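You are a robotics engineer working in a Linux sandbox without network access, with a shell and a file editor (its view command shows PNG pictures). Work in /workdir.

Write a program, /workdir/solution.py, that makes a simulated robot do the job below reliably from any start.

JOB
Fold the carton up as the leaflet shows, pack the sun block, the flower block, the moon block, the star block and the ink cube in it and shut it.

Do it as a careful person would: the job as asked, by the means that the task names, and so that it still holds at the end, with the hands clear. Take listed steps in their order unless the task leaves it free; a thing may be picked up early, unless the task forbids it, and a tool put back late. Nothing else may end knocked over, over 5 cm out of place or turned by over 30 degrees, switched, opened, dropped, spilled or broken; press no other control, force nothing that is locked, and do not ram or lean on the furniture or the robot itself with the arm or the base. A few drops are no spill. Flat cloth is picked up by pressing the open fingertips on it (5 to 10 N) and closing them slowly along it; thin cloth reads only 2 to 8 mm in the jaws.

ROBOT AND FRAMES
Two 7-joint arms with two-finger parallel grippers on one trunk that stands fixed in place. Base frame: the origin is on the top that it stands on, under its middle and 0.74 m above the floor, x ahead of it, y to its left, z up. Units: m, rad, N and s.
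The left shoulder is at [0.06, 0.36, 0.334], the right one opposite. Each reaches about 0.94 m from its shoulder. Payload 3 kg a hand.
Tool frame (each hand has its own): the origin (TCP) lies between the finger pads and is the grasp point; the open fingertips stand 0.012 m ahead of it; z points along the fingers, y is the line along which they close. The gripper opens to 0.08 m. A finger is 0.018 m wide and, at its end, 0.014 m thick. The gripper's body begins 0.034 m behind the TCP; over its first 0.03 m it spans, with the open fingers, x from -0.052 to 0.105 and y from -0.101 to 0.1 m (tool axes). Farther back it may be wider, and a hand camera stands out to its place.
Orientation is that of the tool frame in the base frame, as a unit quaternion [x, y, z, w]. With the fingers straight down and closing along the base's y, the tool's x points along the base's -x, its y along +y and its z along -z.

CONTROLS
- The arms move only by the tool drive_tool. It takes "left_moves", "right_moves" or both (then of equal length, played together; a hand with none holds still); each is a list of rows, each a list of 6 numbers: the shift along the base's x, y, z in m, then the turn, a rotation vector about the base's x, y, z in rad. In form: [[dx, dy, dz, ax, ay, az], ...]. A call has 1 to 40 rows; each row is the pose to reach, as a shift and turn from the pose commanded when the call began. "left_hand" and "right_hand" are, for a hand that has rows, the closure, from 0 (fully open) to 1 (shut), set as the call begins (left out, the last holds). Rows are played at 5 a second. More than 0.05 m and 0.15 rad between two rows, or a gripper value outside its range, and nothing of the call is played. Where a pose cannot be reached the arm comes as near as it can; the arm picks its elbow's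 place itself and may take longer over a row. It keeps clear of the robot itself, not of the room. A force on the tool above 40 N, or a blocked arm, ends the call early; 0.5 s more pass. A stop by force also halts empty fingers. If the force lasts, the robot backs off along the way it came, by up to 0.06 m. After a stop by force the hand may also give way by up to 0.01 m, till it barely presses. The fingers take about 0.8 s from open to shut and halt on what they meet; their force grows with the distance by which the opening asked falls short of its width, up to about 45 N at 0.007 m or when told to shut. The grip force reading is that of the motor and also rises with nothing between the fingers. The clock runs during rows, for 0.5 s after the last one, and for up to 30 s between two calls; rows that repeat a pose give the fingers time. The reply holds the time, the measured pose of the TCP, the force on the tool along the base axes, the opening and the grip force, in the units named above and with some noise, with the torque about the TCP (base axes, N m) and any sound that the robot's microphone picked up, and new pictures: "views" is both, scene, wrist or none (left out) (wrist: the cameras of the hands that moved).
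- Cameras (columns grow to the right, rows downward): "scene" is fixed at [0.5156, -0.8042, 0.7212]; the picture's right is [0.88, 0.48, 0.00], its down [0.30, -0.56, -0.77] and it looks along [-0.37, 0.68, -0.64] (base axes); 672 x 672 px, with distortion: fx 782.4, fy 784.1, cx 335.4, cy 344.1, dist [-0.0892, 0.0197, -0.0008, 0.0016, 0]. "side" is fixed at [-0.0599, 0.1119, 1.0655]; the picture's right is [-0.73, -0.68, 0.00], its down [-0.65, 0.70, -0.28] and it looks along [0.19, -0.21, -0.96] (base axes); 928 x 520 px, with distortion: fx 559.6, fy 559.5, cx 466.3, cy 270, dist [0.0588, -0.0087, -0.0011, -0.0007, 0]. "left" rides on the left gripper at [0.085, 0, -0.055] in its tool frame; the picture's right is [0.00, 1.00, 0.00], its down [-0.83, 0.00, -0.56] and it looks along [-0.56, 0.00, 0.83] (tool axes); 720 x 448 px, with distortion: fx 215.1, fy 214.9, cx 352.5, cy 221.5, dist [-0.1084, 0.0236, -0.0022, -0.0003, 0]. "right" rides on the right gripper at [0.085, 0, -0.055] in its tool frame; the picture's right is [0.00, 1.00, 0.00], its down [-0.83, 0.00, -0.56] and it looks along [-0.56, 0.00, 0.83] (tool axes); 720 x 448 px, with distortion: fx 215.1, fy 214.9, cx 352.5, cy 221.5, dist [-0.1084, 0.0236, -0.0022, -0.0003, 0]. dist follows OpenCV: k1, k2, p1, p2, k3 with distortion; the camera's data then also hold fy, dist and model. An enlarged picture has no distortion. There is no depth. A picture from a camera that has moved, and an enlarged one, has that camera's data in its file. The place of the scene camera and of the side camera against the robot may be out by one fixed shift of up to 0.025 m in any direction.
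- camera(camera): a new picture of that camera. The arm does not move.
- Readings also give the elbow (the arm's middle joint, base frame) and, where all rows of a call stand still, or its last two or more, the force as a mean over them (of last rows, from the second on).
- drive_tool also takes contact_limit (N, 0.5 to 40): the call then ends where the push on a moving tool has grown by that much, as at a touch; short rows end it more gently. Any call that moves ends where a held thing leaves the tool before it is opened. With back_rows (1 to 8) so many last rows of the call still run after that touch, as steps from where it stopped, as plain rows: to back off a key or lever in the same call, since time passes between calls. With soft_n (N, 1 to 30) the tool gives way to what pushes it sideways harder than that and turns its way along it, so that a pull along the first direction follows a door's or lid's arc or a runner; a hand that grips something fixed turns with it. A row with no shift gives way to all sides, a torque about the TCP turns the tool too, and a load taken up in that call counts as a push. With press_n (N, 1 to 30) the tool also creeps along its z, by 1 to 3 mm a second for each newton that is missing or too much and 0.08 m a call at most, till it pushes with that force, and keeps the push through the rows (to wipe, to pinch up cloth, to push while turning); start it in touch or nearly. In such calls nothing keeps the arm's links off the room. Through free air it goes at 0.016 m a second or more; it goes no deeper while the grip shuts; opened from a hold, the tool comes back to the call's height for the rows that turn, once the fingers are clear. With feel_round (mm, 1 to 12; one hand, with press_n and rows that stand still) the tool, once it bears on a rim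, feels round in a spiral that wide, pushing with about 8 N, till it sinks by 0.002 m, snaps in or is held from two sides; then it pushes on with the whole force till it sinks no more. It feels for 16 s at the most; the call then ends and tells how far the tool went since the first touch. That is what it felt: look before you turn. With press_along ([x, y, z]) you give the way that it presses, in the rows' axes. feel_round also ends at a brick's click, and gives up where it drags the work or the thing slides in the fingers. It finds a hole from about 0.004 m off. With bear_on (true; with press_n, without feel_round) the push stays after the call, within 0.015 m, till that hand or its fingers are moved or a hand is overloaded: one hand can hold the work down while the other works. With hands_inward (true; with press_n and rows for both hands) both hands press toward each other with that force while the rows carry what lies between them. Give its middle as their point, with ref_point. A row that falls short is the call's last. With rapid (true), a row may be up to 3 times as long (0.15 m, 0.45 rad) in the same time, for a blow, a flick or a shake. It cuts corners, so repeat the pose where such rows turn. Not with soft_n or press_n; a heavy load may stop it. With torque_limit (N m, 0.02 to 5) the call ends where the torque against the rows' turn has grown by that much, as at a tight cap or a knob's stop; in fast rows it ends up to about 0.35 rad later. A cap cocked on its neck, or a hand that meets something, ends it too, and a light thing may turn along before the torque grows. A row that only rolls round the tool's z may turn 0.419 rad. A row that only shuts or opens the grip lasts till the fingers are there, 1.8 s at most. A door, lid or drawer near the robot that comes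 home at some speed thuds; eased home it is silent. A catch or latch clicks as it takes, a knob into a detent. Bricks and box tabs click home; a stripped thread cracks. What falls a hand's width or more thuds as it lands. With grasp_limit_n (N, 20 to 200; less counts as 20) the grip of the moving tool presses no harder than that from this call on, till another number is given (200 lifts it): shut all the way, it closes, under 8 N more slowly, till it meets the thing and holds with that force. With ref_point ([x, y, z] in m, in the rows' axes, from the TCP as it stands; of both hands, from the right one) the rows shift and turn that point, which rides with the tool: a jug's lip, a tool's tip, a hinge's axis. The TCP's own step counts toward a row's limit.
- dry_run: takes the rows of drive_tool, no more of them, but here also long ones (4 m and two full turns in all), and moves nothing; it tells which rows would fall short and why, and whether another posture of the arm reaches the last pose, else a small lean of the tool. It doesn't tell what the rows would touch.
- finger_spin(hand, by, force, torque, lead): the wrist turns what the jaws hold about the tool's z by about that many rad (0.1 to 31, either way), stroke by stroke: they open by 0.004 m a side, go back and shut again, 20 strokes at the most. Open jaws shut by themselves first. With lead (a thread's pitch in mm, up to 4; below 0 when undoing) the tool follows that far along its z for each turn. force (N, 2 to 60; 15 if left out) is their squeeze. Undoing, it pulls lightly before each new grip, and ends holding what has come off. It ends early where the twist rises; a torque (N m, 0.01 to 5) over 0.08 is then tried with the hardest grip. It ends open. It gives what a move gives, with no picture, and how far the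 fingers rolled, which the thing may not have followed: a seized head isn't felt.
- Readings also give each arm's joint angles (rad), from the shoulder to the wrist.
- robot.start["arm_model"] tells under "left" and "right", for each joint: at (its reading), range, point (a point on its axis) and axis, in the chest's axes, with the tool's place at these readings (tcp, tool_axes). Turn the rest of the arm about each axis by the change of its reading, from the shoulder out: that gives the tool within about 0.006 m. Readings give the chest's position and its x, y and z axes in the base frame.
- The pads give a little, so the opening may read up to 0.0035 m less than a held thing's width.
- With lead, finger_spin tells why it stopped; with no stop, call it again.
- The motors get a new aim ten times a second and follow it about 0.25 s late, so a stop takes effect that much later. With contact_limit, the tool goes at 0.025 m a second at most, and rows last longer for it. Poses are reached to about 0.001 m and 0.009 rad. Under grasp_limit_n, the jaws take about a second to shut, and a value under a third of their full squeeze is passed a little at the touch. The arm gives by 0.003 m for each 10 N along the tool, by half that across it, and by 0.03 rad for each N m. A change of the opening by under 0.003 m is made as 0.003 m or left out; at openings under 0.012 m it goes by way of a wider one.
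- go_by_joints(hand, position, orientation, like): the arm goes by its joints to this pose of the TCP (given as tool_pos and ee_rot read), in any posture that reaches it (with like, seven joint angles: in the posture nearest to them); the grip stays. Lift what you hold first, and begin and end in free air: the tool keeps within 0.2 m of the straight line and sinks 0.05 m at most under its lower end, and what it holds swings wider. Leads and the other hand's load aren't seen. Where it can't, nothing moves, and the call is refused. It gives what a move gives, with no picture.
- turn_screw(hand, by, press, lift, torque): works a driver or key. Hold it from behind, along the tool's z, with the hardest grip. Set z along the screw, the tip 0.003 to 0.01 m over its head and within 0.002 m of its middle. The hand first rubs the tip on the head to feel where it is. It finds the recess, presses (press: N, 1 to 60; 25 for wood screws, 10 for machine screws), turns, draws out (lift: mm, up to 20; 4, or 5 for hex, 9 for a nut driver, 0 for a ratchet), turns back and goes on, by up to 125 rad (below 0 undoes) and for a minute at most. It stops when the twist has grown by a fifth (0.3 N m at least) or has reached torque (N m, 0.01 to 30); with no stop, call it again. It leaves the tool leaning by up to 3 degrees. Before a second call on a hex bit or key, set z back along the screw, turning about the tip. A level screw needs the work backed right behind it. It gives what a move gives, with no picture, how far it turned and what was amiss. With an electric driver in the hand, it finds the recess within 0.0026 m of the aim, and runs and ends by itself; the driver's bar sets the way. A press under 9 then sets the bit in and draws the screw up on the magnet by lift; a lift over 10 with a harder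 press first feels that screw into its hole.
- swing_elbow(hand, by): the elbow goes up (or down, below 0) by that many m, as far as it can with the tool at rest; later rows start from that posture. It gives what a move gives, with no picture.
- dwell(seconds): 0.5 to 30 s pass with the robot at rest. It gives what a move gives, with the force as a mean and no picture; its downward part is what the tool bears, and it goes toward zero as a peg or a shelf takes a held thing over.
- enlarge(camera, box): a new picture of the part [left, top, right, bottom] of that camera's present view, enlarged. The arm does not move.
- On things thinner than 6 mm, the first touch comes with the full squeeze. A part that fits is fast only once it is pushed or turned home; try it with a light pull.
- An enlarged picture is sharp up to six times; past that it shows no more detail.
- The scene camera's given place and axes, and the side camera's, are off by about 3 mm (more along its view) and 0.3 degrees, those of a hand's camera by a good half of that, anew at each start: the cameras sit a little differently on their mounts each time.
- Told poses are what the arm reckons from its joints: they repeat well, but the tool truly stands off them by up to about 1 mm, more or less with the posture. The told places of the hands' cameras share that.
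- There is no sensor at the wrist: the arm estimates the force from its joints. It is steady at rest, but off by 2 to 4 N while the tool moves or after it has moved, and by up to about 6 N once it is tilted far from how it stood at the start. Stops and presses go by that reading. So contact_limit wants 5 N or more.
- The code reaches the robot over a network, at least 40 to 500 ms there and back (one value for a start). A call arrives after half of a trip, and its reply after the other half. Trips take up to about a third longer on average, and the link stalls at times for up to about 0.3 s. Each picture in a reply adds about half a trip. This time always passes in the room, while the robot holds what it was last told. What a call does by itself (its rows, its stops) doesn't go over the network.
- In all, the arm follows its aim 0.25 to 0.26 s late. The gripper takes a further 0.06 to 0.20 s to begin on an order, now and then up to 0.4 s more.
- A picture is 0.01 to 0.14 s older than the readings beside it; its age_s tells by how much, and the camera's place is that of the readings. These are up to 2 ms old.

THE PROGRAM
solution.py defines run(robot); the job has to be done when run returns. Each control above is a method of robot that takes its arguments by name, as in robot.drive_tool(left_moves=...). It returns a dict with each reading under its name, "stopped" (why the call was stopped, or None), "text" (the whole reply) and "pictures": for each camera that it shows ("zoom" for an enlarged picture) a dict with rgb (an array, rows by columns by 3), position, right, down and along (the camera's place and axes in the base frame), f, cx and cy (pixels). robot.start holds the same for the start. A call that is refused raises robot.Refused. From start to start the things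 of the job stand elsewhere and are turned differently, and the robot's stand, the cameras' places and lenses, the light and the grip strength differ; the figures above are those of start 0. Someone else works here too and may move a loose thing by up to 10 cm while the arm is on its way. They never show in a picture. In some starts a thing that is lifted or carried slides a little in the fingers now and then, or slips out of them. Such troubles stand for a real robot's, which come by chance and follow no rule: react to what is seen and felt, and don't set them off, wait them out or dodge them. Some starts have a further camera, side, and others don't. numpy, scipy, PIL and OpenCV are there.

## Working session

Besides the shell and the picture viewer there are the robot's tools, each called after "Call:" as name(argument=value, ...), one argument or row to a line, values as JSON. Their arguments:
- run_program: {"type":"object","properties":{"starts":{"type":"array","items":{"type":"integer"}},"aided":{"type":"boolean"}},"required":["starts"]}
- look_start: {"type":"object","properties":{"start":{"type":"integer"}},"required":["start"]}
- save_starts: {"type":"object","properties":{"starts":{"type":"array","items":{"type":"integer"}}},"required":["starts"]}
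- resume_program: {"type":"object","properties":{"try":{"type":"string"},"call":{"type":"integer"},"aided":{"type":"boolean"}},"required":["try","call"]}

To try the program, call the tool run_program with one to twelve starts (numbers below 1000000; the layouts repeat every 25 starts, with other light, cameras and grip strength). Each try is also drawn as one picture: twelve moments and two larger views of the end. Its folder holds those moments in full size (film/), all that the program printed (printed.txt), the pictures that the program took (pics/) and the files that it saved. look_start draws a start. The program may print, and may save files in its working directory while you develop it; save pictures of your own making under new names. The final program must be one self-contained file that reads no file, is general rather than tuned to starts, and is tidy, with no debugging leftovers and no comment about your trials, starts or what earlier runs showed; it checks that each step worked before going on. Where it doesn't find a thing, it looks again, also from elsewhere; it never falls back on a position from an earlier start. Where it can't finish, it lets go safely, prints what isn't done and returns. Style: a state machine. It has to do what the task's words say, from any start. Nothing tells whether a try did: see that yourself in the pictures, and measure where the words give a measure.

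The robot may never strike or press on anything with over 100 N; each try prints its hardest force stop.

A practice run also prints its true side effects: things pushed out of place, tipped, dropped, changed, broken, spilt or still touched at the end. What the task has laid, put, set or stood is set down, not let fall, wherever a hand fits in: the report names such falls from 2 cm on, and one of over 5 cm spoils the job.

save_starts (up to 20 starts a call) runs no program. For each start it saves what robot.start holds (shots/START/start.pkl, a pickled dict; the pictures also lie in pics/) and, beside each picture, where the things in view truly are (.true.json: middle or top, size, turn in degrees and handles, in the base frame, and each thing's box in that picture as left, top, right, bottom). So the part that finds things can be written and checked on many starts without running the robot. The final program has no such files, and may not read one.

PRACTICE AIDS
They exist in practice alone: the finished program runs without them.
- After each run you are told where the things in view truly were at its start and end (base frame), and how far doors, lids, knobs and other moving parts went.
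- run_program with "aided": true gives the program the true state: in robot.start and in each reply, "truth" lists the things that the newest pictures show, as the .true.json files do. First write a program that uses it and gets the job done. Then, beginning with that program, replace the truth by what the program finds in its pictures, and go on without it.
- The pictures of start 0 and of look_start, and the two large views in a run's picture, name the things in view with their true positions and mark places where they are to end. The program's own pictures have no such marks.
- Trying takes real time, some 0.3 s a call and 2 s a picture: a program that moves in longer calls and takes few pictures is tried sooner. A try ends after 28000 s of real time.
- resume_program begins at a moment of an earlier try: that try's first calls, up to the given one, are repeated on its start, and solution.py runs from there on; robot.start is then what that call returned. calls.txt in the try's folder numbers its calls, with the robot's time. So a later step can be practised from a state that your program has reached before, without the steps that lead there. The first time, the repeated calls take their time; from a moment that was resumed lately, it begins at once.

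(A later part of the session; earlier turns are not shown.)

```bash
cd /workdir; cat src/e_job.py; cat src/z_dev.py
```

```text
class Job:
    """The state machine. A state looks first, and then either hands on to the next state or acts and is entered again."""

    VISITS = Counter(place_blank=12, fold_sides=6, fold_ears=14, fold_front=6, fold_wings=8, fold_back=8, fold_flap=6, pack=20)

    def __init__(self, robot):
        self.arms = Arms(robot)
        self.carton = Carton()
        self.eyes = Eyes(self.arms, self.carton)
        self.hands = Hands(self.arms, self.carton)
        self.leaflet_home = self.tray_home = None

    def standing(self, names, least, most=180):
        return all(least < self.carton.angle[name] < most for name in names)

    def brought_to(self, place):
        """Tells whether the carton is at a work place, and carries it there if not."""
        if self.carton.place.near(place, 8, 3):
            return True
        self.arms.rest("left")
        self.hands.carry(place)
        return False

    def survey(self):
        self.hands.table_end = self.eyes.survey()
        return "clear_leaflet" if self.hands.table_end > LEAFLET_ASIDE_X else "clear_tray"

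    def clear_leaflet(self):
        now = self.eyes.leaflet()
        self.leaflet_home = self.leaflet_home or now
        if now is None or now.x - LEAFLET_WIDTH / 2 * abs(sin(now.yaw)) > LEAFLET_ASIDE_X - 12:
            return "clear_tray"
        self.hands.slide_leaflet(now, Place(LEAFLET_ASIDE_X, now.y, 0))
        return "clear_leaflet"

    def clear_tray(self):
        now, blocks = self.eyes.tray()
        self.tray_home = self.tray_home or now
        if now.near(TRAY_ASIDE, 10, 4):
            return "place_blank"
        self.hands.slide_tray(now, TRAY_ASIDE, blocks.values())
        return "clear_tray"

    def place_blank(self):
        self.eyes.look()
        if self.carton.place.near(SIDES_PLACE, 10, 4):
            return "fold_sides"
        self.hands.drag_blank(SIDES_PLACE)
        return "place_blank"

    def fold_sides(self):
        self.eyes.look(SIDES)
        if self.standing(SIDES, 65):
            return "fold_ears"
        if not self.carton.place.near(SIDES_PLACE, 14, 5):
            return "place_blank"
        self.hands.fold_pair(SIDE_PAIR, SIDES_PLACE)
        return "fold_sides"

    def fold_ears(self):
        self.eyes.look([*SIDES, *EARS[FRONT].values(), *EARS[BACK].values()])
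        for end, ears in EARS.items():
            flat = [side for side, name in ears.items() if not self.standing([name], 70)]
            if flat:
                if self.brought_to(EARS_PLACE[end]):
                    self.hands.fold_ears(end, flat)
                return "fold_ears"
        return "fold_front"

    def fold_front(self):
        if self.arms.clicks >= 2:
            self.carton.latch()
            return "fold_wings"
        self.eyes.look([*SIDES, "inner wall"] if self.standing(["front wall"], 20) else SIDES)
        if self.standing(["inner wall"], 70):
            self.hands.retake_front()
        else:
            self.arms.rest("left")
            self.hands.raise_front()
            self.hands.roll_front()
        return "fold_front"

    def fold_wings(self):
        self.eyes.look(WINGS)
        if self.standing(WINGS, 75):
            return "fold_back"
        if self.brought_to(WINGS_PLACE):
            self.hands.fold_pair(WING_PAIR)
        return "fold_wings"

    def fold_back(self):
        self.eyes.look(["back wall"], "right" if self.standing(["back wall"], 18) else "left")
        if self.standing(["back wall"], 18):
            return "fold_flap"
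        if self.brought_to(ROCK_PLACE):
            self.arms.park_left()
            self.hands.fold_back()
        return "fold_back"

    def fold_flap(self):
        self.arms.park_left()
        self.eyes.look(["back wall", "flap"] if self.standing(["flap"], 45) else ["back wall"], "right")
        if self.standing(["flap"], 55):
            return "pack"
        self.hands.fold_flap()
        return "fold_flap"

    def pack(self):
        self.arms.park_left()
        packed = self.eyes.packed()
        missing = [name for name in BLOCKS if name not in packed]
        if not missing:
            return "shut"
        self.hands.pack(self.eyes.block(missing[0]), free_spot(packed.values()))
        return "pack"

    def shut(self):
        if self.standing(["lid"], 45):
            self.eyes.look(["back wall", "lid"])
        else:
            self.eyes.look(["back wall"], "right")
        if self.standing(["back wall", "lid"], 80):
            return "put_back"
        self.hands.shut()
        return "shut"

    def put_back(self):
        self.eyes.look()
        if self.carton.place.x < BOX_END_X + 25:
            return "return_tray"
        self.arms.rest("left")
        self.hands.push_box(self.carton.place.x - BOX_END_X)
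        return "put_back"

    def return_tray(self):
        now, blocks = self.eyes.tray()
        if now.near(self.tray_home, 15, 6):
            return "return_leaflet"
        self.hands.slide_tray(now, self.tray_home, blocks.values())
        return "return_tray"

    def return_leaflet(self):
        home = self.leaflet_home
        now = home and self.eyes.leaflet()
        if now is None:
            return None
        overlap = home.local(block_of(self.carton.place, (-85, 85), (-76, 76), (0,)))[:, 0].max() + 10
        goal = Place(*home.point((max(0, overlap), 0, 0))[:2], home.yaw)
        if now.near(goal, 15, 6):
            return None
        self.hands.slide_leaflet(now, goal)
        return "return_leaflet"


def run(robot):
    job = Job(robot)
    state, visits = "survey", Counter()
    while state:
        visits[state] += 1
        if visits[state] > (Job.VISITS[state] or 4) or visits["trouble"] > 8:
            print("too often", state)
            break
        print("STATE", state)
        try:
            state = getattr(job, state)()
        except Trouble as trouble:
            print(f"TROUBLE {state}: {trouble}")
            visits["trouble"] += 1
            job.arms.back_off()
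    job.arms.back_off()

# ---- practice only ----
import pickle as _pk, traceback as _tb, builtins as _bi
np.set_printoptions(precision=1,suppress=True,linewidth=200)
_log=open('log.txt','w'); _T={}; _tape=None
def print(*a):
    _log.write(' '.join(map(str,a))+'\n'); _log.flush()
def _mir(eyes,x,y,yaw): return Place(x,-y,-yaw) if eyes.arms.mirrored else Place(x,y,yaw)
def _truth(eyes,name):
    t=_T.get(name)
    if not t: return None
    x,y,yaw=t['centre'][0]*1000,t['centre'][1]*1000,t['yaw']
    if 'leaflet' in name: yaw=wrapped(yaw+90,180); x,y=x-96*cos(yaw),y-96*sin(yaw)
    if 'tray' in name: yaw=wrapped(yaw,180)
    return _mir(eyes,x,y,yaw)
def _truth_blocks(eyes): return [_truth(eyes,n) for n in _T if n.endswith(' block') or n=='ink cube']
def _truth_angles(mirrored):
    far,near=('right','left') if mirrored else ('left','right')
    N={'front wall':'front wall','wall top':'wall top','inner wall':'inner wall','back wall':'back wall','lid':'lid','lid flap':'flap'}
    for a,b in ((far,'far'),(near,'near')): N.update({a+' side':b+' side',a+' front ear':b+' front ear',a+' back ear':b+' back ear',a+' lid wing':b+' wing'})
    return {b:_T['carton '+a]['now'] for a,b in N.items() if 'carton '+a in _T}
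def _truth_place(mirrored):
    t=_T['carton']; x,y,yaw=t['centre'][0]*1000,t['centre'][1]*1000,t['yaw']
    return Place(x,-y,(180-yaw)%360) if mirrored else Place(x,y,yaw%360)
def _short(A): return ' '.join(f"{''.join(w[0] for w in n.split())}={a:.0f}" for n,a in A.items() if abs(a)>2)
def _watch(cls,name,show):
    f=getattr(cls,name)
    def g(self,*a,**k):
        r=f(self,*a,**k)
        try: show(self,r,*a)
        except Exception as e: print('  show failed',repr(e))
        return r
    setattr(cls,name,g)
def _err(eyes,p,name,period=360):
    t=_truth(eyes,name)
    if p is None or t is None: return f'{np.array(p) if p else p}'
    e=np.array(p)-t; e[2]=wrapped(e[2],period); return f'{np.array(p)} err {e}'
def _show_carton(eyes,r,*a):
    c=eyes.carton; s=f'  see {np.array(c.place)} q={_Q[0]:.2f} {_short(c.angle)}'
    if 'carton' in _T:
        A=_truth_angles(eyes.arms.mirrored); e=np.array(c.place)-_truth_place(eyes.arms.mirrored); e[2]=wrapped(e[2])
        s+=f' | err {e} '+' '.join(f"{''.join(w[0] for w in n.split())}:{a:.0f}" for n,a in A.items() if abs(a-c.angle[n])>4.5)
    print(s)
_Q=[0]
_watch(Carton,'find',lambda c,r,*a:_Q.__setitem__(0,r))
_watch(Eyes,'survey',_show_carton)
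_watch(Eyes,'_fit',_show_carton)
_watch(Eyes,'leaflet',lambda e,r:print('  leaflet',_err(e,r,'box folding leaflet')))
_watch(Eyes,'tray',lambda e,r:print('  tray',_err(e,r[0],'order tray'),len(r[1])))
_watch(Eyes,'block',lambda e,r,n:print('  ',n,_err(e,r,n,90)))
_watch(Eyes,'packed',lambda e,r:print('  packed',*(f'{n[:4]}{np.array(p).round()}' for n,p in r.items())))
def _peek(arms,cam='left',only=None):
    arms.robot.camera(camera=cam); A=_truth_angles(arms.mirrored)
    print('  peek',np.array(_truth_place(arms.mirrored)),round(_T['carton']['centre'][2]*1000),_short({n:a for n,a in A.items() if not only or any(w in n for w in only)}))
_inner=run
class _Tape:
    def __init__(s,robot):
        s._r=robot; s._n=0; s.Refused=robot.Refused; s._old=[]; s._f=open('tape.pkl','wb')
        if _RESUME:
            with open(_RESUME[0],'rb') as f: s._old=[_pk.load(f) for _ in range(_RESUME[1]+1)]
            s.start=s._unpack(s._old[0][2]); _pk.dump(s._old[0],s._f)
        else:
            s.start=robot.start; _pk.dump(('start',{},s._pack(robot.start)),s._f)
        s._note('start',{},s.start)
    def _pack(s,o):
        o=dict(o)
        if o.get('pictures'): o['pictures']={k:{**c,'rgb':cv2.imencode('.png',c['rgb'])[1].tobytes()} for k,c in o['pictures'].items()}
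        return o
    def _unpack(s,o):
        o=dict(o)
        if o.get('pictures'): o['pictures']={k:{**c,'rgb':cv2.imdecode(np.frombuffer(c['rgb'],'u1'),1)} for k,c in o['pictures'].items()}
        return o
    def _note(s,name,kw,o):
        for t in o.get('truth') or []: _T[t['name']]=t
        hs=[h for h in HANDS if h+'_moves' in kw or kw.get('hand')==h]; f=lambda a,k=1:','.join(f'{x*k:.0f}' for x in a)
        ex=[l for l in o.get('text','').split('\n') if 'heard' in l or 'out of reach' in l]
        print(f"#{s._n} {name[:5]}",*(f"{h[0]}={f(o[h+'_tool_pos'],1000)} F={f(o[h+'_wrist_force'])} op={o[h+'_opening']*1000:.0f}" for h in hs),*(['STOP',o['stopped'][:120]] if o.get('stopped') else []),*ex)
        return o
    def __getattr__(s,name):
        def call(**kw):
            s._n+=1
            if s._n<len(s._old):
                e=s._old[s._n]; _pk.dump(e,s._f); s._f.flush()
                if e[0]!=name: print('REPLAY MISMATCH',s._n,e[0],name); raise SystemExit
                for k in ('left_moves','right_moves'):
                    if (k in kw)!=(k in e[1]) or k in kw and np.abs(np.array(kw[k][-1])-e[1][k][-1]).max()>3e-4: print('REPLAY DIFFERS',s._n,k)
                if s._n==len(s._old)-1: print('=== live from here')
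                if 'refused' in e[2]: raise s.Refused(e[2]['refused'])
                return s._note(name,kw,s._unpack(e[2]))
            try: o=getattr(s._r,name)(**kw)
            except s.Refused as x:
                print(f'#{s._n} REFUSED',x); _pk.dump((name,kw,{'refused':str(x)}),s._f); s._f.flush(); raise
            _pk.dump((name,kw,s._pack(o)),s._f); s._f.flush(); return s._note(name,kw,o)
        return call
def run(robot):
    try: _inner(_Tape(robot))
    except SystemExit: pass
    except Exception: print(_tb.format_exc())
```

```bash
cd /workdir; cat src/c_model.py; cat src/c2_eyes.py
```

```text
# ---------------------------------------------------------------- the things

CARD = 3.0
SIDE_HINGE, FRONT_HINGE, BACK_HINGE, WING_HINGE = 81.8, 72.4, 71.5, 78.0
WALL, FRONT_LENGTH, LID, WING = 48.5, 103.6, 133.5, 40.0
NEAR, FAR = 1, -1
FRONT, BACK = -1, 1
SIDE_NAME = {NEAR: "near side", FAR: "far side"}
TRAY = (310.0, 75.0, 10.0)
LEAFLET_WIDTH, LEAFLET_SLOPE, LEAFLET_LEAN = 420.0, 306.0, 30.0
SHUT_FINGERS = np.array([[x * width, y * depth, TIP - height] for x in (1, -1) for y in (1, -1) for height, width, depth in
                         ((0.5, 9.3, 13), (16, 9.5, 14), (21, 10, 18), (26, 10.3, 22), (31, 10.7, 25.5))])

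SIDES = ("near side", "far side")
WINGS = ("near wing", "far wing")
EARS = {FRONT: {FAR: "far front ear", NEAR: "near front ear"}, BACK: {FAR: "far back ear", NEAR: "near back ear"}}
RIM = {"front wall": 89, "wall top": 86, "inner wall": 94, "near side": 89, "far side": 89,
       "near front ear": 90, "far front ear": 90}    # the folds that are fast once the tabs have clicked

Panel = namedtuple("Panel", "parent outward outline")   # the outline begins on the panel's hinge


def panels():
    """The panels of the flat blank, each after the one that it hangs on."""
    def across(parent, start, end, first, last=None):
        last = last or first
        return Panel(parent, (0, np.sign(end - start)), [(-first, start), (first, start), (last, end), (-last, end)])

    lid = BACK_HINGE + 48.9
    found = {"base": across(None, -FRONT_HINGE, BACK_HINGE, SIDE_HINGE),
             "front wall": across("base", -FRONT_HINGE, -120.9, 83),
             "wall top": across("front wall", -120.9, -127.7, 78.5),
             "inner wall": across("wall top", -127.7, -FRONT_HINGE - FRONT_LENGTH, 77),
             "back wall": across("base", BACK_HINGE, lid, 81.7),
             "lid": across("back wall", lid, lid + LID, WING_HINGE),
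             "flap": across("lid", lid + LID, 294, 72, 62)}
    for side, word in ((NEAR, "near"), (FAR, "far")):
        found[f"{word} side"] = Panel("base", (side, 0), [
            (side * u, v) for u, v in ((SIDE_HINGE, -68.5), (SIDE_HINGE, 68.5), (SIDE_HINGE + WALL, 68.5), (SIDE_HINGE + WALL, -68.5))])
        for end, name, tip in ((-1, "front", 128), (1, "back", 125)):
            found[f"{word} {name} ear"] = Panel(f"{word} side", (0, end), [
                (side * u, end * v) for u, v in ((84.7, 68.5), (128.7, 68.5), (128.7, tip - 20), (118.7, tip), (84.7, tip))])
        found[f"{word} wing"] = Panel("lid", (side, 0), [
            (side * (WING_HINGE + height), lid + v) for v, height in
            ((7, 0), (8, 6), (13, 15), (23, 24), (38, 33), (52, WING), (110, WING), (126, 0))])
    return found


class Carton:
    """The carton's place, the angle of each of its folds, and the edges that a camera sees of it."""

    PANELS = panels()
    HINGES = list(PANELS)[1:]
    ORIGIN = np.array([-140, -190])     # of the map of the flat blank

    def __init__(self):
        self.place = None
        self.angle = dict.fromkeys(self.HINGES, 0.0)
        self.latched = False
        self.map = np.full((2 * 500, 2 * 280), -1, np.int16)
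        rims = []
        for index, panel in enumerate(self.PANELS.values()):
            corners = np.array(panel.outline, np.float32)
            cv2.fillPoly(self.map, [np.round(2 * (corners - self.ORIGIN)).astype(np.int32)], index)
            corners = np.c_[corners, np.zeros(len(corners))][::int(np.sign(cv2.contourArea(corners, True)))]
            rims.append(marks_along([*corners, corners[0]], index, 4))
        self.points, self.along, owner = map(np.concatenate, zip(*rims))
        self.owner = owner[:, 0]
        self.outward = np.cross(self.along, UP)
        self.beyond = self._panel_at(self.points + self.outward)
        self.opposite = self._panel_at(self.points + 4 * self.outward)
        self.gap = (self.beyond < 0) & (self.opposite >= 0)

    def _panel_at(self, points):
        column, row = np.moveaxis(np.clip(2 * (points[..., :2] - self.ORIGIN) + 0.5, 0, [559, 999]).astype(int), -1, 0)
        return self.map[row, column]

    def _frames(self, angle):
        """The axes and origins that take each panel from the flat blank to where it is folded."""
        frames = {None: (np.eye(3), UP * CARD / 2)}
        for name, panel in self.PANELS.items():
            axes, origin = frames[panel.parent]
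            fold = turn((panel.outward[1], -panel.outward[0], 0), angle.get(name, 0.0))
            pivot = np.array([*panel.outline[0], 0])
            frames[name] = axes @ fold, origin + axes @ (pivot - fold @ pivot)
        return map(np.array, zip(*list(frames.values())[1:]))

    def marks(self, eye, angle, only=None):
        """The edges (of some panels only) seen from a point in the carton's axes, if the folds stand at these angles."""
        axes, origins = self._frames(angle)
        points, along, outward = (np.einsum("nij,nj->ni", axes[self.owner], part) for part in (self.points, self.along, self.outward))
        points += origins[self.owner]
        faces = axes[self.owner, :, 2]
        sight = (eye - points) / np.linalg.norm(eye - points, axis=1, keepdims=True)
        facing = (faces * sight).sum(1)
        inner, free = np.sign(facing), self.beyond < 0
        bend = np.arccos(np.clip((faces * axes[self.beyond, :, 2]).sum(1), -1, 1)) * ~free
        crease = ~free & (bend < 0.7) & (facing > 0)
        gap = self.gap & ((faces * axes[self.opposite, :, 2]).sum(1) > 0.95)
        cut = np.clip(1.6 * (outward * sight).sum(1) - 0.3, 0, 1) * (free & ~gap)
        fluted = np.abs(self.along[:, 1]) > 0.3

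        level = np.clip(3 * faces[:, 2] - 1.5, 0, 1)
        flutes = cut * fluted
        step = level * ((free & ~gap) - flutes - 0.3 * crease)
        edge = np.minimum(3 * np.abs(facing), 1) * np.where(free, (1 - level + gap) * (0.8 - 0.8 * flutes), 0.3 * np.minimum(bend, 1))
        weights = np.c_[step, np.maximum(edge, 0.7 * (cut - flutes)), 1.5 * flutes]
        outset = -2.2 * crease - inner * CARD / 2 * np.tan(np.minimum(bend, 1.8) / 2)
        points += outset[:, None] * outward + (CARD / 2 * inner * (flutes < 0.4))[:, None] * faces

        # A mark is hidden where the line of sight to it passes through another panel.
        near = (points + sight - origins[:, None]) @ axes
        far = (eye - origins[:, None]) @ axes
        share = near[..., 2:] / (near[..., 2:] - far[..., 2:])
        others = np.where(np.arange(len(axes))[:, None] == self.owner, -2, np.arange(len(axes))[:, None])
        hidden = (self._panel_at(near + share * (far - near)) == others) & (share[..., 0] > 0) & (share[..., 0] < 1)
        shown = ~hidden.any(0) & (np.abs(weights).sum(1) > 0.05)
        shown &= np.array([only is None or name in only for name in self.PANELS])[self.owner]
        return Marks(points[shown], along[shown], weights[shown])

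    def find(self, plan, hinges=(), reach=110, swing=20):
        """Fits the place and the named folds to a plan, and returns the quality of the fit.

        The fine place rests on the firm panels alone, since the others spring back by unknown angles.
        """
        def marks(only=None, **changed):
            return self.marks(self.place.local(plan.eye), self.angle | changed, only)

        def score(name, angle):
            return plan.score(marks(**{name: angle}), self.place) - 0.02 * abs(angle - expected[name])

        expected, firm = dict(self.angle), ["base"]
        for name in self.HINGES:
            if name in RIM and self.latched or self.PANELS[name].parent in firm and abs(expected[name]) < 5 and name not in hinges:
                firm.append(name)
        self.place = plan.search(marks(), self.place, reach, swing)
        self.place = plan.search(marks(firm), self.place, 6, 2, 2.0)
        if "inner wall" in hinges:
            self.angle = max((self.angle | {"front wall": wall, "wall top": bend, "inner wall": bend}
                              for wall in range(0, 100, 5) for bend in range(0, 91, 15)),
                             key=lambda angle: plan.score(marks(**angle), self.place))
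        for name in sorted(hinges, key=self.HINGES.index):
            step = 1.0 if name in ("back wall", "lid") else 2.5
            best = max(np.arange(0, 125, step), key=lambda angle: score(name, angle))
            self.angle[name] = climbed(lambda values: score(name, values[0]), [best], np.array([[step / 2]]), 1)[0]
        return plan.quality(marks(), self.place)

    def latch(self):
        self.latched = True
        self.angle.update(RIM)

    def flap_crease(self):
        back, lid = self.angle["back wall"], self.angle["back wall"] + self.angle["lid"]
        return np.array([0, BACK_HINGE + WALL * cos(back) + LID * cos(lid), 1.5 + WALL * sin(back) + LID * sin(lid)])


def block_of(place, u, v, z):
    """The corners of a cuboid of a thing, given by the ranges of its three axes."""
    return place.point([[a, b, c] for a in u for b in v for c in z])


def outline(length, width, height, weights, spacing=5.0):
    return marks_along([(u * length / 2, v * width / 2, height) for u, v in ((1, 1), (-1, 1), (-1, -1), (1, -1), (1, 1))], weights, spacing)


def table_end(plan):
    """The x at which one sharp step in brightness runs right across a plan; infinite if the table goes on."""
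    step = np.abs(np.median((plan.light[:, :-6] - plan.light[:, 6:]) * plan.seen[:, 3:-3], axis=0))
    step[:int(200 - plan.corner[0])] = 0
    return plan.corner[0] + step.argmax() + 3 if step.max() > 0.8 else np.inf


TRAY_MARKS = outline(*TRAY, (1, 0, 0))
LEAFLET_MARKS = marks_along([(up * sin(LEAFLET_LEAN), side * LEAFLET_WIDTH / 2, up * cos(LEAFLET_LEAN))
                             for up, side in ((200, 1), (0, 1), (0, -1), (200, -1))], (1, 0.3, 0))


BLOCKS = ("sun block", "flower block", "moon block", "star block", "ink cube")
BLOCK, BLOCK_TOP = 30.0, 23.5


def icon(name, yaw):
    """The picture on top of a block, 1 where it is printed, with a pixel to the mm."""
    size = 41 if name == "ink cube" else 29
    y, x = (np.mgrid[:3 * size, :3 * size] + 0.5) / 3 - size / 2
    radius, angle = np.hypot(x, y), np.degrees(np.arctan2(y, x)) - yaw

    def folded(count):
        part = wrapped(angle, 360 / count)
        return radius * cos(part), np.abs(radius * sin(part))

    along, across = folded({"sun block": 10, "moon block": 1, "ink cube": 4}.get(name, 5))
    printed = {"sun block": (radius < 5.5) | (np.abs(along - 9.4) < 2.2) & (across < 0.9),
               "flower block": (np.hypot(along - 6.7, across) < 4.3) & (radius > 3.3) | (radius < 2.2),
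               "moon block": (radius < 11) & (np.hypot(along - 5.2, across) > 9.3),
               "star block": across < (11.7 - along) * 0.35,
               "ink cube": along < 15.5}[name]
    return blurred(cv2.resize(printed.astype(np.float32), (size, size), interpolation=cv2.INTER_AREA), 0.7)


def find_blocks(plan):
    """The blocks that stand upright in a plan, by name."""
    matches = []
    red = cv2.morphologyEx(plan.colour[..., 0] - plan.colour[..., 1] - plan.yellow, cv2.MORPH_CLOSE, disc(11))
    for name, period in zip(BLOCKS, (36, 72, 360, 72, 90)):
        image = red if name == "ink cube" else -plan.light - plan.yellow
        window = disc(len(icon(name, 0))).astype(np.float32)
        window /= window.sum()
        spread = np.sqrt(np.maximum(cv2.filter2D(image ** 2, -1, window) - cv2.filter2D(image, -1, window) ** 2, 0.18 ** 2))
        match = np.zeros_like(image)
        for yaw in np.arange(0, period, 9):
            pattern = icon(name, yaw) - (icon(name, yaw) * window).sum()
            match = np.maximum(match, cv2.filter2D(image, -1, pattern * window) / np.sqrt((pattern ** 2 * window).sum()) / spread)
        _, best, _, spot = cv2.minMaxLoc(match * plan.seen)
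        matches.append((best, name, Place(*(spot + plan.corner), 0)))
    found = {}
    for best, name, spot in sorted(matches, reverse=True):
        if best > 0.8 and not any(spot.near(other, 20, 181) for other in found.values()):
            rim = outline(BLOCK, BLOCK, plan.height, (0.7 if name == "ink cube" else -0.3, 1, 0), 3)
            found[name] = plan.search(rim, spot, 1, 45, 1.0)
    return found


def room_to_grip(place, others):
    """The least gap between other blocks and a block with open fingers at its two sides."""
    gaps = [100.0]
    for other in others:
        u, v, _ = np.abs(place.local([other.x, other.y, 0]))
        half = BLOCK / 2 * (abs(sin(other.yaw - place.yaw)) + abs(cos(other.yaw - place.yaw)))
        gaps.append(max(u - BLOCK / 2, v - 38) - half)
    return min(gaps)


def pick_lean(block, box):
    """The wrist leans toward its camera, unless that would bring the camera down on the box."""
    return 12 if box.local([block.x, block.y, 0])[1] < -215 else 0


def turned_for_grip(block, others):
    """The block's place with the one of its four yaws that suits the right hand best.

    Far from the robot the fingers rather close across the tray, which keeps the hand's body off what stands behind it.
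    """
    best = 270 if block.x < 210 else 180
    turns = [block._replace(yaw=azimuth + wrapped(block.yaw - azimuth, 90)) for azimuth in (180, 270)]
    return max(turns, key=lambda place: min(room_to_grip(place, others), 2) - abs(place.yaw - best) / 45)


class Eyes:
    """Brings a camera over a thing and finds it; where that fails, it looks again from elsewhere and more widely."""

    DETOURS = {50: (30, -60, 20), 100: (40, 20, 70)}

    def __init__(self, arms, carton):
        self.arms = arms
        self.carton = carton

    def _stand(self, hand, pose, posture=None):
        aim = self.arms.aim[hand]
        if np.linalg.norm(aim.position - pose.position) > 15 or np.trace(aim.axes.T @ pose.axes) < 2.99:
            self.arms.rise(hand)
            self.arms.swing(hand, pose, posture)

    def _viewpoints(self, hand, pose, posture=None):
        """Stops at a viewpoint and then at others near it; yields how much farther to search from each."""
        self._stand(hand, pose, posture)
        yield 0
        for wider, detour in self.DETOURS.items():
            self.arms.move(hand, Pose(pose.position + detour, pose.axes))
            yield wider

    def survey(self):
        """Finds the flat blank, mirrors the scene if its lid lies toward the left arm, and returns how far the table reaches."""
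        arms, carton = self.arms, self.carton
        arms.go(**{hand: [Pose(np.array([x, pose.position[1], 400]), pose.axes) for x in (pose.position[0], 470)]
                   for hand, pose in arms.aim.items()})
        arms.calibrate()
        arms.swing("right", upright(350, -480, 400, 170))
        marks = carton.marks(500 * UP, carton.angle)
        for wider in self._viewpoints("left", Pose(np.array([250.0, 0, 400]), down(180, 20, 0))):
            found, ends = [], []
            for side in (-1, 1):
                area = block_of(Place(190, side * 190, 0), (-230 - wider, 230 + wider), (-320 - wider, 320 + wider), (0,))
                plan = Plan(arms.picture("left", area), area)
                place = plan.search(marks, Place(190, side * 130, 0), (150 + wider, 160 + wider), 180, 7.0)
                found.append((plan.quality(marks, place), place))
                ends.append(table_end(plan))
            quality, carton.place = max(found)
            if quality > 0.15:
                break
        if cos(carton.place.yaw) > 0:
            arms.swing("left", upright(350, 480, 400, 170))
            arms.mirror()
            carton.place = Place(carton.place.x, -carton.place.y, 180 - carton.place.yaw)
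        return max(ends)

    def leaflet(self):
        """Where the leaflet's foot is, or None if it does not stand ahead of the robot."""
        self.arms.rest("right")
        for wider in self._viewpoints("left", upright(440, -130, 420, 180)):
            area = block_of(Place(440, -130, 0), (-220 - wider, 300), (-480 - wider, 480 + wider), (0,))
            plan = Plan(self.arms.picture("left"), area, contrast=4)
            place = plan.search(LEAFLET_MARKS, Place(380, -130, 0), (130 + wider, 200 + wider), 25, 6.0)
            if plan.quality(LEAFLET_MARKS, place) > 0.35:
                return place
        return None

    def tray(self):
        """Where the tray is, and the blocks on it."""
        self.arms.rest("left")
        for wider in self._viewpoints("right", upright(200, 130, 200, 270)):
            area = block_of(Place(180, 160, 0), (-230 - wider, 230 + wider), (-130 - wider, 130 + wider), (0,))
            view = self.arms.picture("right", area)
            plan = Plan(view, area, contrast=4)
            place = plan.search(TRAY_MARKS, Place(180, 160, 0), 90 + wider, 25)
            if plan.quality(TRAY_MARKS, place) > 0.36:
                return place, find_blocks(Plan(view, area, BLOCK_TOP))
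        raise Trouble("the tray is not to be seen")

    def _fit(self, view, area, hinges, reach):
        """Fits the carton to a view, and leaves it as it was if the fit is poor."""
        carton = self.carton
        place, angle = carton.place, dict(carton.angle)
        if carton.find(Plan(view, area), hinges, reach) > 0.19:
            return True
        carton.place, carton.angle = place, angle
        return False

    def look(self, hinges=(), hand="left"):
        """Finds the carton and the angles of the named folds."""
        carton = self.carton
        for _ in range(3):
            guess = carton.place
            span = (-80 if carton.latched else -180, 80 if carton.angle["lid"] > 45 else 300)
            if hand == "left":
                self.arms.rest("right")
                x, y, _ = guess.point((0, np.mean(span), 0))
                pose = Pose(np.array([np.clip(x + 25, 240, 330), max(y, -150), 260]), down(180, 20, 0))
            else:
                pose = guess.tool((-15, 50, 260), 0)
            for wider in self._viewpoints(hand, pose):
                area = block_of(guess, (-155 - wider, 155 + wider), (span[0] - wider, span[1] + wider), (0, 50))
                if self._fit(self.arms.picture(hand, area), area, hinges, 60 + wider):
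                    break
            else:
                raise Trouble("the carton is not to be seen")
            if carton.place.near(guess, 30, 10):
                return

    def packed(self):
        """Finds the open box, and returns the blocks in it by name, placed in its own axes."""
        if np.linalg.norm(self.carton.place.local(self.arms.aim["right"].position)[:2]) > 150:
            self.look((), "right")
        guess = self.carton.place
        area = block_of(guess, (-110, 110), (-100, 100), (0, 50))
        self.arms.go(right=guess.tool((0, 45, 170), 90))
        view = self.arms.picture("right", area)
        if not (self._fit(view, area, (), 20) and self.carton.place.near(guess, 15, 6)):
            self.look((), "right")
            raise Trouble("the box has moved")
        box = self.carton.place
        inside = {name: Place(*box.local([block.x, block.y, 0])[:2], block.yaw - box.yaw)
                  for name, block in find_blocks(Plan(view, area, BLOCK_TOP)).items()}
        return {name: block for name, block in inside.items() if abs(block.x) < SIDE_HINGE and abs(block.y) < BACK_HINGE}

    def block(self, name):
        """Finds a block and leaves the open right hand over it; the place that it returns is turned as the hand is."""
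        arms = self.arms
        for wider in self._viewpoints("right", upright(200, 170, 200, 270), "pick"):
            area = block_of(Place(190, 200, 0), (-210 - wider, 210 + wider), (-110 - 2 * wider, 110 + wider), (0, 25))
            blocks = find_blocks(Plan(arms.picture("right", area), area, BLOCK_TOP))
            if name in blocks:
                break
        else:
            raise Trouble(f"the {name} is not to be seen")
        box = self.carton.place
        wall = [Place(*box.point((u, BLOCK / 2 - FRONT_HINGE, 0))[:2], box.yaw) for u in range(-70, 71, 20)]
        block = turned_for_grip(blocks.pop(name), [*blocks.values(), *wall])
        arms.go(right=block.tool((0, 0, 70), 0, pick_lean(block, box)), opening={"right": 48})
        area = block_of(block, (-50, 50), (-50, 50), (0, 25))
        close = find_blocks(Plan(arms.picture("right", area), area, BLOCK_TOP)).get(name)
        if close is None:
            raise Trouble(f"the {name} has moved")
        return close._replace(yaw=block.yaw + wrapped(close.yaw - block.yaw, 90))
```

```bash
cd /workdir; cat src/b_view.py; cat dev/x1.py; cat mx mk my
```

```text
# ---------------------------------------------------------------- pictures

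class View:
    """A picture and the camera that took it."""

    FINGERTIPS = 0.27   # slope, in the camera's axes, below which the hand is in the picture

    def __init__(self, picture, flip=np.eye(3), shift=np.zeros(3)):
        self.rgb = picture["rgb"]
        self.focal = np.array([picture["f"], picture.get("fy", picture["f"])])
        self.centre = np.array([picture["cx"], picture["cy"]]) - 0.5
        self.distortion = picture.get("dist", np.zeros(5))
        self.axes = flip @ np.array([picture[key] for key in ("right", "down", "along")]).T
        self.position = flip @ picture["position"] * 1000 + self.axes @ shift

    def project(self, points):
        """Pixels of points; those behind the camera or far to its side land outside the picture."""
        seen = (np.asarray(points, float) - self.position) @ self.axes
        depth = np.maximum(seen[..., 2], 0.35 * np.hypot(seen[..., 0], seen[..., 1]) + 1e-6)
        x, y = seen[..., 0] / depth, seen[..., 1] / depth
        k1, k2, p1, p2, k3 = self.distortion
        r2 = x * x + y * y
        gain = 1 + r2 * (k1 + r2 * (k2 + r2 * k3))
        bent = np.stack([x * gain + 2 * p1 * x * y + p2 * (r2 + 2 * x * x),
                         y * gain + 2 * p2 * x * y + p1 * (r2 + 2 * y * y)], -1)
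        return bent * self.focal + self.centre


def mount_error(view, pose, opening):
    """How far a hand's camera sits from its told place, in its own axes, judged by the dark finger pads in its picture."""
    width, tip, heel = 9.2, 8.9, -5.7
    rim = np.array([(width, z, 1, 0) for z in np.linspace(heel + 1, tip - 1, 10)]
                   + [(y, z, 0, np.sign(z)) for y in np.linspace(2, width - 1, 6) for z in (tip, heel)])
    inside, outside = (np.array([[9.3, side * (opening / 2 + y), z] for side in (1, -1) for y, z in rim[:, :2] + by * rim[:, 2:]])
                       @ pose.axes.T + pose.position for by in (-0.6, 0.6))
    light = blurred(np.log(view.rgb.mean(2) + 4), 0.7)

    def contrast(shift):
        dark, bright = (sampled(light, view.project(points - view.axes @ shift)) for points in (inside, outside))
        return np.clip(bright - dark, -0.1, 0.8).sum()

    tries = np.mgrid[-5:6, -5:6, -6:7:2].reshape(3, -1).T
    return climbed(contrast, max(tries, key=contrast), np.diag([0.5, 0.5, 1.0]), 3)


# Points on the edges of a thing, in its own axes. `along` runs along the edge, with the yellower side on its right.
# The columns of `weights` tell how much a point counts as a step in yellowness, as any edge, and as cut flutes.
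Marks = namedtuple("Marks", "points along weights")


def marks_along(corners, weights, spacing=5.0):
    points, along = [], []
    for start, end in zip(np.array(corners[:-1], float), np.array(corners[1:], float)):
        count = max(1, round(np.linalg.norm(end - start) / spacing))
        points += [start + (end - start) * (index + 0.5) / count for index in range(count)]
        along += [(end - start) / np.linalg.norm(end - start)] * count
    return Marks(np.array(points), np.array(along), np.tile(weights, (len(points), 1)))


def blurred(image, sigma):
    return cv2.GaussianBlur(image, (0, 0), sigma)


def disc(size):
    return cv2.getStructuringElement(cv2.MORPH_ELLIPSE, (size, size))


def sampled(image, pixels):
    """The values of an image between its pixels; beyond its rim they are those of the rim."""
    pixels = np.clip(pixels, 0, np.array(image.shape[1::-1]) - 1.001)
    (column, row), (x, y) = pixels.astype(int).T, (pixels % 1).T.reshape(2, -1, *[1] * (image.ndim - 2))
    return ((1 - y) * ((1 - x) * image[row, column] + x * image[row, column + 1])
            + y * ((1 - x) * image[row + 1, column] + x * image[row + 1, column + 1]))


def climbed(score, values, steps, halvings=2):
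    """Goes uphill by the given steps, and then by smaller ones."""
    values = np.array(values, float)
    best = score(values)
    for size in 0.5 ** np.arange(halvings + 1):
        moved = True
        while moved:
            moved = False
            for step in np.r_[steps, -steps] * size:
                new = score(values + step)
                if new > best:
                    values, best, moved = values + step, new, True
    return values


class Plan:
    """A picture redrawn as from straight above, with a pixel to the mm at some height, and the edges in it.

    Card is told from the table by its yellowness, log(green / blue), which shadows and the light's colour hardly change.
    """

    def __init__(self, view, around, height=0.0, contrast=1.0):
        self.eye, self.height, self.corner = view.position, height, np.zeros(2)
        bounds = self.pixels(around)
        self.corner = np.floor(bounds.min(0))
        columns, rows = np.ceil(bounds.max(0) - self.corner).astype(int)
        x, y = np.meshgrid(np.arange(columns) + self.corner[0], np.arange(rows) + self.corner[1])
        source = view.project(np.dstack([x, y, np.full_like(x, height)])).astype(np.float32)
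        self.colour = np.log(cv2.remap(view.rgb.astype(np.float32), source, None, cv2.INTER_LINEAR) + 4)
        limit = np.minimum(view.rgb.shape[1::-1], [np.inf, view.centre[1] + view.FINGERTIPS * view.focal[1]]) - 1
        self.seen = cv2.erode(((source > 0) & (source < limit)).all(2).astype(np.uint8), disc(9), borderValue=0)
        self.yellow = self.colour[..., 1] - self.colour[..., 2]
        self.light = self.colour.mean(2)
        self.edges = self._edges(contrast)

    def _edges(self, contrast):
        def slopes(image):
            return np.array([cv2.Sobel(image, -1, 1, 0), cv2.Sobel(image, -1, 0, 1)]) / 8

        # A step in yellowness counts less again if it is far greater than the one sought.
        step = slopes(blurred(self.yellow, 1.2)) / (0.012 * contrast)
        step /= np.hypot(np.hypot(*step), 1) * (1 + (np.hypot(*step) / 4) ** 2)
        edge = slopes(blurred(self.light, 0.8)) / (0.03 * contrast)
        x, y = edge / np.hypot(np.hypot(*edge), 1)

        # Flutes are the only edges whose brightness changes along them as well as across.
        dx, dy = slopes(self.light)
        xx, xy, yy = (blurred(product, 1.3) for product in (dx * dx, dx * dy, dy * dy))
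        weaker, stronger = ((xx + yy + sign * np.hypot(xx - yy, 2 * xy)) / 2 for sign in (-1, 1))
        flutes = np.sqrt(np.maximum(weaker - 0.03 * stronger, 0))
        flutes = flutes / (flutes + 0.08)
        return np.dstack([*step, x * x - y * y, 2 * x * y, 3 * (flutes - blurred(flutes, 6))]) * self.seen[..., None]

    def _scale(self, points):
        return (self.eye[2] - self.height) / np.maximum(self.eye[2] - points[..., 2:], 20)

    def pixels(self, points):
        return self.eye[:2] + (points[..., :2] - self.eye[:2]) * self._scale(points) - self.corner

    def _probes(self, marks, place):
        """Where marks fall in the plan, and the pattern of edges that each stands for."""
        points = place.point(marks.points)
        pixels = self.pixels(points)
        along = (self.pixels(points + marks.along @ place.axes.T) - pixels) / self._scale(points)
        length = np.linalg.norm(along, axis=1) + 1e-6
        x, y = along[:, 1] / length, -along[:, 0] / length
        step, edge, dark = marks.weights.T * np.minimum(length, 1)
        pattern = np.c_[step * x, step * y, edge * (x * x - y * y), edge * 2 * x * y, dark]
        return pixels.astype(np.float32), pattern.astype(np.float32), self._scale(points)

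    def support(self, marks, place):
        """How well the picture bears out each mark, and how well it would at best."""
        pixels, pattern, _ = self._probes(marks, place)
        found = sampled(self.edges, pixels)
        return (found * pattern).sum(1), np.linalg.norm(pattern, axis=1) * sampled(self.seen, pixels)

    def score(self, marks, place):
        found, best = self.support(marks, place)
        return found.sum() - 0.1 * best.sum()

    def quality(self, marks, place):
        found, best = self.support(marks, place)
        return found.sum() / max(best.sum(), 0.6 * np.linalg.norm(marks.weights, axis=1).sum())

    def search(self, marks, guess, reach, swing, step=4.0):
        """The place that suits the marks best within `reach` (one value, or x and y) and `swing` degrees of a guess."""
        few = Marks(*(part[::1 + len(marks.points) // 160] for part in marks))
        coarse = np.pad(blurred(self.edges, 0.55 * step), ((1, 1), (1, 1), (0, 0)))
        rows, columns = coarse.shape[:2]
        shifts = [np.arange(-(span // step), span // step + 1, dtype=np.float32) * step for span in np.broadcast_to(reach, 2)]
        lever = np.linalg.norm(few.points[:, :2], axis=1).mean()
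        tried = []
        for yaw in guess.yaw + np.linspace(-swing, swing, 1 + 2 * int(np.radians(swing) * lever / step + 1)):
            pixels, pattern, scale = self._probes(few, guess._replace(yaw=yaw))
            column, row = (np.clip(pixels[:, [axis]] + scale * shifts[axis] + 1.5, 0, size - 1).astype(np.int32)
                           for axis, size in enumerate((columns, rows)))
            found = coarse.reshape(rows * columns, -1).take(row[:, :, None] * columns + column[:, None, :], axis=0)
            scores = (found.reshape(len(pixels), -1, found.shape[-1]) @ pattern[:, :, None]).sum(0).reshape(found.shape[1:3])
            j, i = np.unravel_index(scores.argmax(), scores.shape)
            tried.append((scores.max(), Place(guess.x + shifts[0][i], guess.y + shifts[1][j], yaw)))
        return max((self.refine(marks, place, step / 2) for _, place in sorted(tried)[-5:]), key=lambda place: self.score(marks, place))

    def refine(self, marks, place, step=1.0):
        lever = np.radians(np.linalg.norm(marks.points[:, :2], axis=1).mean())
        return Place(*climbed(lambda values: self.score(marks, Place(*values)), place, np.diag([step, step, step / lever])))


def pk(arms,t=''):
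    for n in ('wall top','inner wall','front wall'): _T['carton '+n]['now']=np.nan
    for c in ('scene','right','left'):
        arms.robot.camera(camera=c); A=_truth_angles(arms.mirrored)
        if np.isfinite(A['wall top']+A['inner wall']+A['front wall']): break
    print('  PK',t,*(f'{A[k]:.0f}' for k in ('front wall','wall top','inner wall','near side','far side','near front ear','far front ear')),'F',arms.force('left'),'op',round(arms.opening('left')),arms.clicks)
def experiment(job):
    arms,self=job.arms,job.hands
    def under(angle, bite, lean):
        return self.at((-55, -FRONT_HINGE - FRONT_LENGTH * cos(angle) - 1.5 * sin(angle) + 12 * sin(lean) + bite,
                        1.5 + FRONT_LENGTH * sin(angle) - 12 * cos(lean)), -90, lean, -90, (-FINGER, 0))
    def creasing(angle):
        return self.at(self.on_inner_wall(-45, angle), -90, 3 + angle / 6, -90, (-FINGER, 0))
    def grip(z): return self.at((-SIDE_HINGE,44,z),90,25,90)
    arms.go(left=[creasing(angle) for angle in (5, 15, 30, 45)], step=5, hold=1); pk(arms,'c45')
    arms.go(left=[creasing(angle) for angle in (60, 75, 90)], step=5, hold=1); pk(arms,'c90')
    arms.wait(5)
    arms.go(left=[creasing(angle) for angle in (70, 50, 30, 10)] + [under(angle, -3, 10) for angle in (80, 65, 50)], step=12)
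    arms.go(left=raised(under(50, -20, 10), 30), right=grip(31.5)); pk(arms,'rest')
    gap=46; outside = gap / 2 + FINGER_END
    arms.swing("left", self.straddle(-125, 110, outside), "roll front")
    arms.move("left", self.straddle(-125, 85, outside, 6), gap)
    arms.go(left=[self.straddle(-108, 78, outside, 12), self.straddle(-85, 87, outside, 15)]
            + [self.straddle(*self.on_inner_wall(0, angle)[1:], outside, lean)
               for angle, lean in ((15, 18), (30, 22), (45, 28), (52, 34))], step=8); pk(arms,'r52')
    for v,z,lean in ((-85, 46, 36), (-74.5, 44, 36), (-74, 42, 24), (-74, 38, 12), (-74, 30, 12), (-74, 21, 12)):
        arms.go(left=self.straddle(v, z, -gap / 2, lean), step=4, swivel=4, hold=1); pk(arms,(v,z,lean))
    arms.move("right", raised(arms.aim["right"], 1.5), 32, hold=3)
    arms.go(right=[self.at((-SIDE_HINGE, 60, 66), 90, 25, 90), self.at((-125, 90, 90), 90, 15, 90)])
    for gap, z in ((36, 25), (28, 21), (22, 17), (28, 11)):
        arms.move("left", self.straddle(-74.4, z, -gap / 2), gap, step=5, hold=2); pk(arms,(gap,z))
    arms.move("left", self.straddle(-74.4, 12, -4.5), 0, hold=4); pk(arms,'shut')
    arms.jaws("left", 13); pk(arms,13)
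    arms.go(left=self.straddle(-70, 1.5, 0), step=1.5, hold=2, contact_limit=25); pk(arms,'palm')
#!/bin/bash
# mx RUN CALL FILE : practice build that replays a tape and then runs experiment(job) of FILE
cd /workdir; ./mk $1 $2 >/dev/null
cat $3 >> solution.py
cat >> solution.py <<'F'
class _Live(BaseException): pass
def _inner(robot):
    job=Job(robot); call=Arms._call
    def guard(self,control,**k):
        if robot._n>=len(robot._old)-1 and Arms._call is guard: Arms._call=call; raise _Live
        return call(self,control,**k)
    Arms._call=guard
    try:
        state='survey'
        while state:
            try: state=getattr(job,state)()
            except Trouble: job.arms.back_off()
    except _Live: experiment(job)
F
python3 -m py_compile solution.py && echo ok
#!/bin/bash
# mk [run call] : practice build
cd /workdir
if [ -n "$1" ]; then R="('$(ls -d /workdir/runs/$1*)/tape.pkl',$2)"; else R=None; fi
(cat src/a_base.py src/b_view.py src/c_model.py src/c2_eyes.py src/d_steps.py src/e_job.py; echo "_RESUME=$R"; cat src/z_dev.py) > solution.py
python3 -m py_compile solution.py && echo ok $R
#!/bin/bash
# my FILE : practice build that runs experiment(job) of FILE from the start
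cd /workdir; ./mk >/dev/null
cat $1 >> solution.py
cat >> solution.py <<'F'
def _until(job,state,stop):
    while state!=stop:
        print('STATE',state)
        try: state=getattr(job,state)()
        except Trouble as t: print('TROUBLE',t); job.arms.back_off()
def _inner(robot): experiment(Job(robot))
F
python3 -m py_compile solution.py && echo ok
```

```bash
cd /workdir; ls runs | tail -20; for r in runs/093* runs/092* runs/091* runs/090*; do echo $r; grep -h "PK\|peek" $r/log.txt | head -40; done; cat dev/m3.py
```

```text
088_start251
088_start274
088_start276
088_start299
088_start301
088_start324
089_start251
089_start254
089_start257
089_start264
089_start271
089_start274
089_start301
089_start324
089_start326
089_start349
090_start324
091_start324
092_start324
093_start324
runs/093_start324
  PK c45 91 30 12 80 92 94 90 F [-0.8  4.9  2.4] op 0 0
  PK c90 91 51 61 80 92 95 90 F [-3.2  3.5  6.9] op 0 0
  PK rest 49 28 34 80 90 90 87 F [-1.6  0.5 -1.6] op 0 0
  PK r52 70 39 46 80 90 90 88 F [-1.9  1.2  3. ] op 46 0
  PK (-85, 46, 36) 74 36 42 80 90 90 89 F [-1.3  2.2 -0.8] op 46 0
  PK (-74.5, 44, 36) 86 32 39 80 90 90 89 F [-0.7  2.8  1.7] op 46 0
  PK (-74, 42, 24) 87 40 46 80 90 90 89 F [-1.3  2.5 -0.2] op 46 0
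  PK (-74, 38, 12) 90 42 58 82 90 95 90 F [0.8 1.8 2.1] op 46 0
  PK (-74, 30, 12) 90 49 63 84 90 94 90 F [-1.4  3.3  2.5] op 46 0
  PK (-74, 21, 12) 90 51 71 85 90 94 90 F [-1.7  1.3  3.1] op 46 0
  PK (36, 25) 88 50 88 86 86 89 89 F [-0.1  1.2  2. ] op 35 0
  PK (28, 21) 88 50 99 86 86 89 89 F [0.2 0.9 2.8] op 29 0
  PK (22, 17) 89 51 108 87 87 90 90 F [-1.   1.2  4.6] op 23 0
  PK (28, 11) 89 47 107 86 86 90 90 F [-0.3  1.6  3.2] op 28 0
  PK shut 91 58 122 88 88 90 90 F [-1.   1.2 -0.4] op 9 0
  PK 13 90 51 121 88 88 90 90 F [-1.2  1.3 -0.1] op 14 0
  PK palm 90 55 117 88 88 90 90 F [-3.7  5.8 17. ] op 14 0
runs/092_start324
  PK start [ 262. -114.  180.] 2 frwa=88.8 watt=50.4 inwa=103.9 nesi=86.6 fasi=86.6 nefe=89.5 fafe=89.5 iw [  0. -56.  33.] hand [  9.7 -59.5  24.2]
  PK squeezed [ 262. -114.  180.] 3 frwa=90.6 watt=58.3 inwa=121.0 nesi=86.6 fasi=86.6 nefe=90.0 fafe=90.0 iw [  0. -66.  31.] hand [  9.5 -68.5  25. ]
  PK 10 [ 262. -113.  180.] 2 frwa=90.5 watt=55.3 inwa=120.4 nesi=86.6 fasi=86.6 nefe=89.9 fafe=89.9 iw [  0. -64.  30.] hand [  9.5 -67.3  25. ]
  PK pressed [ 262. -113.  180.] 2 frwa=90.4 watt=58.0 inwa=118.3 nesi=86.6 fasi=86.6 nefe=89.9 fafe=89.9 iw [  0. -64.  30.] hand [  9.5 -67.   20.8]
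  PK pressed [ 262. -113.  180.] 2 frwa=89.7 watt=69.9 inwa=106.8 nesi=86.6 fasi=86.6 nefe=89.6 fafe=89.6 iw [  0. -64.  29.] hand [  8.8 -66.9  19.6]
runs/091_start324
  PK pressed [ 262. -111.  180.] 2 frwa=90.3 watt=56.6 inwa=116.0 nesi=87.8 fasi=87.8 nefe=89.8 fafe=89.5 iw [  0. -63.  30.] hand [  9.5 -65.8  21.1]
  PK 11 [ 263. -114.  180.] 2 frwa=90.1 watt=59.6 inwa=115.8 nesi=87.9 fasi=87.9 nefe=89.7 fafe=89.5 iw [  1. -64.  30.] hand [ 10.1 -67.4  20.4]
  PK 10 [ 262. -114.  180.] 2 frwa=90.5 watt=59.5 inwa=118.8 nesi=87.9 fasi=87.9 nefe=90.0 fafe=89.5 iw [  0. -65.  30.] hand [  9.1 -67.7  20.4]
  PK 9 [ 262. -114.  180.] 2 frwa=90.5 watt=58.7 inwa=120.7 nesi=87.8 fasi=87.8 nefe=90.0 fafe=89.5 iw [  0. -65.  30.] hand [  8.8 -68.1  21.1]
  PK 8 [ 262. -114.  180.] 2 frwa=90.5 watt=59.3 inwa=120.1 nesi=87.8 fasi=87.9 nefe=90.0 fafe=89.5 iw [  0. -65.  30.] hand [  8.8 -68.   21.2]
  PK 7 [ 262. -114.  180.] 2 frwa=90.5 watt=59.4 inwa=120.0 nesi=87.9 fasi=87.9 nefe=90.0 fafe=89.5 iw [  0. -65.  30.] hand [  8.8 -68.3  20.8]
  PK 6 [ 262. -114.  180.] 2 frwa=90.5 watt=59.3 inwa=120.1 nesi=87.8 fasi=87.8 nefe=90.0 fafe=89.5 iw [  0. -65.  30.] hand [  8.8 -68.1  21.2]
  PK 5 [ 262. -114.  180.] 2 frwa=90.5 watt=59.0 inwa=120.4 nesi=87.9 fasi=87.9 nefe=90.0 fafe=89.5 iw [  0. -65.  30.] hand [  8.7 -68.2  21. ]
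runs/090_start324
  PK start [ 262. -114.  180.] 2 frwa=88.7 watt=51.0 inwa=103.3 nesi=86.6 fasi=86.6 nefe=89.5 fafe=89.5 iw [  0. -56.  33.] hand [  9.8 -59.1  24.7]
  PK squeezed [ 262. -113.  180.] 4 frwa=90.5 watt=58.7 inwa=120.6 nesi=87.8 fasi=87.8 nefe=90.0 fafe=90.0 iw [  0. -65.  31.] hand [  9.6 -68.1  25.2]
  PK 13 [ 262. -111.  180.] 2 frwa=90.3 watt=52.4 inwa=119.8 nesi=87.6 fasi=87.6 nefe=89.8 fafe=89.8 iw [  0. -63.  31.] hand [  9.6 -66.1  25.2]
  PK pressed [ 262. -111.  180.] 2 frwa=90.3 watt=56.8 inwa=115.8 nesi=87.8 fasi=87.8 nefe=89.8 fafe=89.8 iw [  0. -63.  30.] hand [  9.4 -65.9  20.9]
  PK shut [ 263. -116.  181.] 3 frwa=90.4 watt=63.0 inwa=116.7 nesi=88.1 fasi=88.1 nefe=89.8 fafe=89.8 iw [ -0.2 -66.   29. ] hand [  8.6 -69.   20.4]
  PK 18 [ 263. -111.  180.] 2 frwa=89.5 watt=56.6 inwa=111.4 nesi=87.6 fasi=87.6 nefe=89.6 fafe=89.6 iw [  0. -61.  31.] hand [ 10.  -63.7  21.3]
  PK shut [ 263. -115.  180.] 2 frwa=90.5 watt=59.8 inwa=119.6 nesi=88.0 fasi=88.0 nefe=90.0 fafe=90.0 iw [  0. -65.  30.] hand [  9.9 -68.1  20.9]
  PK pressed more [ 263. -115.  180.] 2 frwa=90.5 watt=60.4 inwa=119.1 nesi=88.0 fasi=88.0 nefe=90.0 fafe=90.0 iw [  0. -65.  30.] hand [  9.9 -68.1  20.8]
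  PK 18 [ 263. -111.  180.] 2 frwa=89.5 watt=56.0 inwa=112.2 nesi=87.7 fasi=87.7 nefe=89.6 fafe=89.6 iw [  0. -61.  31.] hand [  9.9 -64.2  21.3]
import glob,re,os
for r in sorted(glob.glob('/workdir/runs/08[59]_*')):
    L=open(r+'/log.txt').read().split('\n')
    if 'STATE fold_front' not in L: continue
    i=L.index('STATE fold_front'); j=[k for k in range(i,len(L)) if re.search(r'op=(8|9|10)\b',L[k]) and k>i+20][0]
    s=''
    for k in range(j,j+12):
        m=re.search(r'[lr]=-?\d+,-?\d+,(-?\d+) F=\S+,(-?\d+) op=(\d+)',L[k])
        if m: s+=f' {m[3]}:{m[1]}/{m[2]}'+'*'*L[k].count('click')
        if m and m[3] in('49','50','51'): break
    print(os.path.basename(r),s)
```

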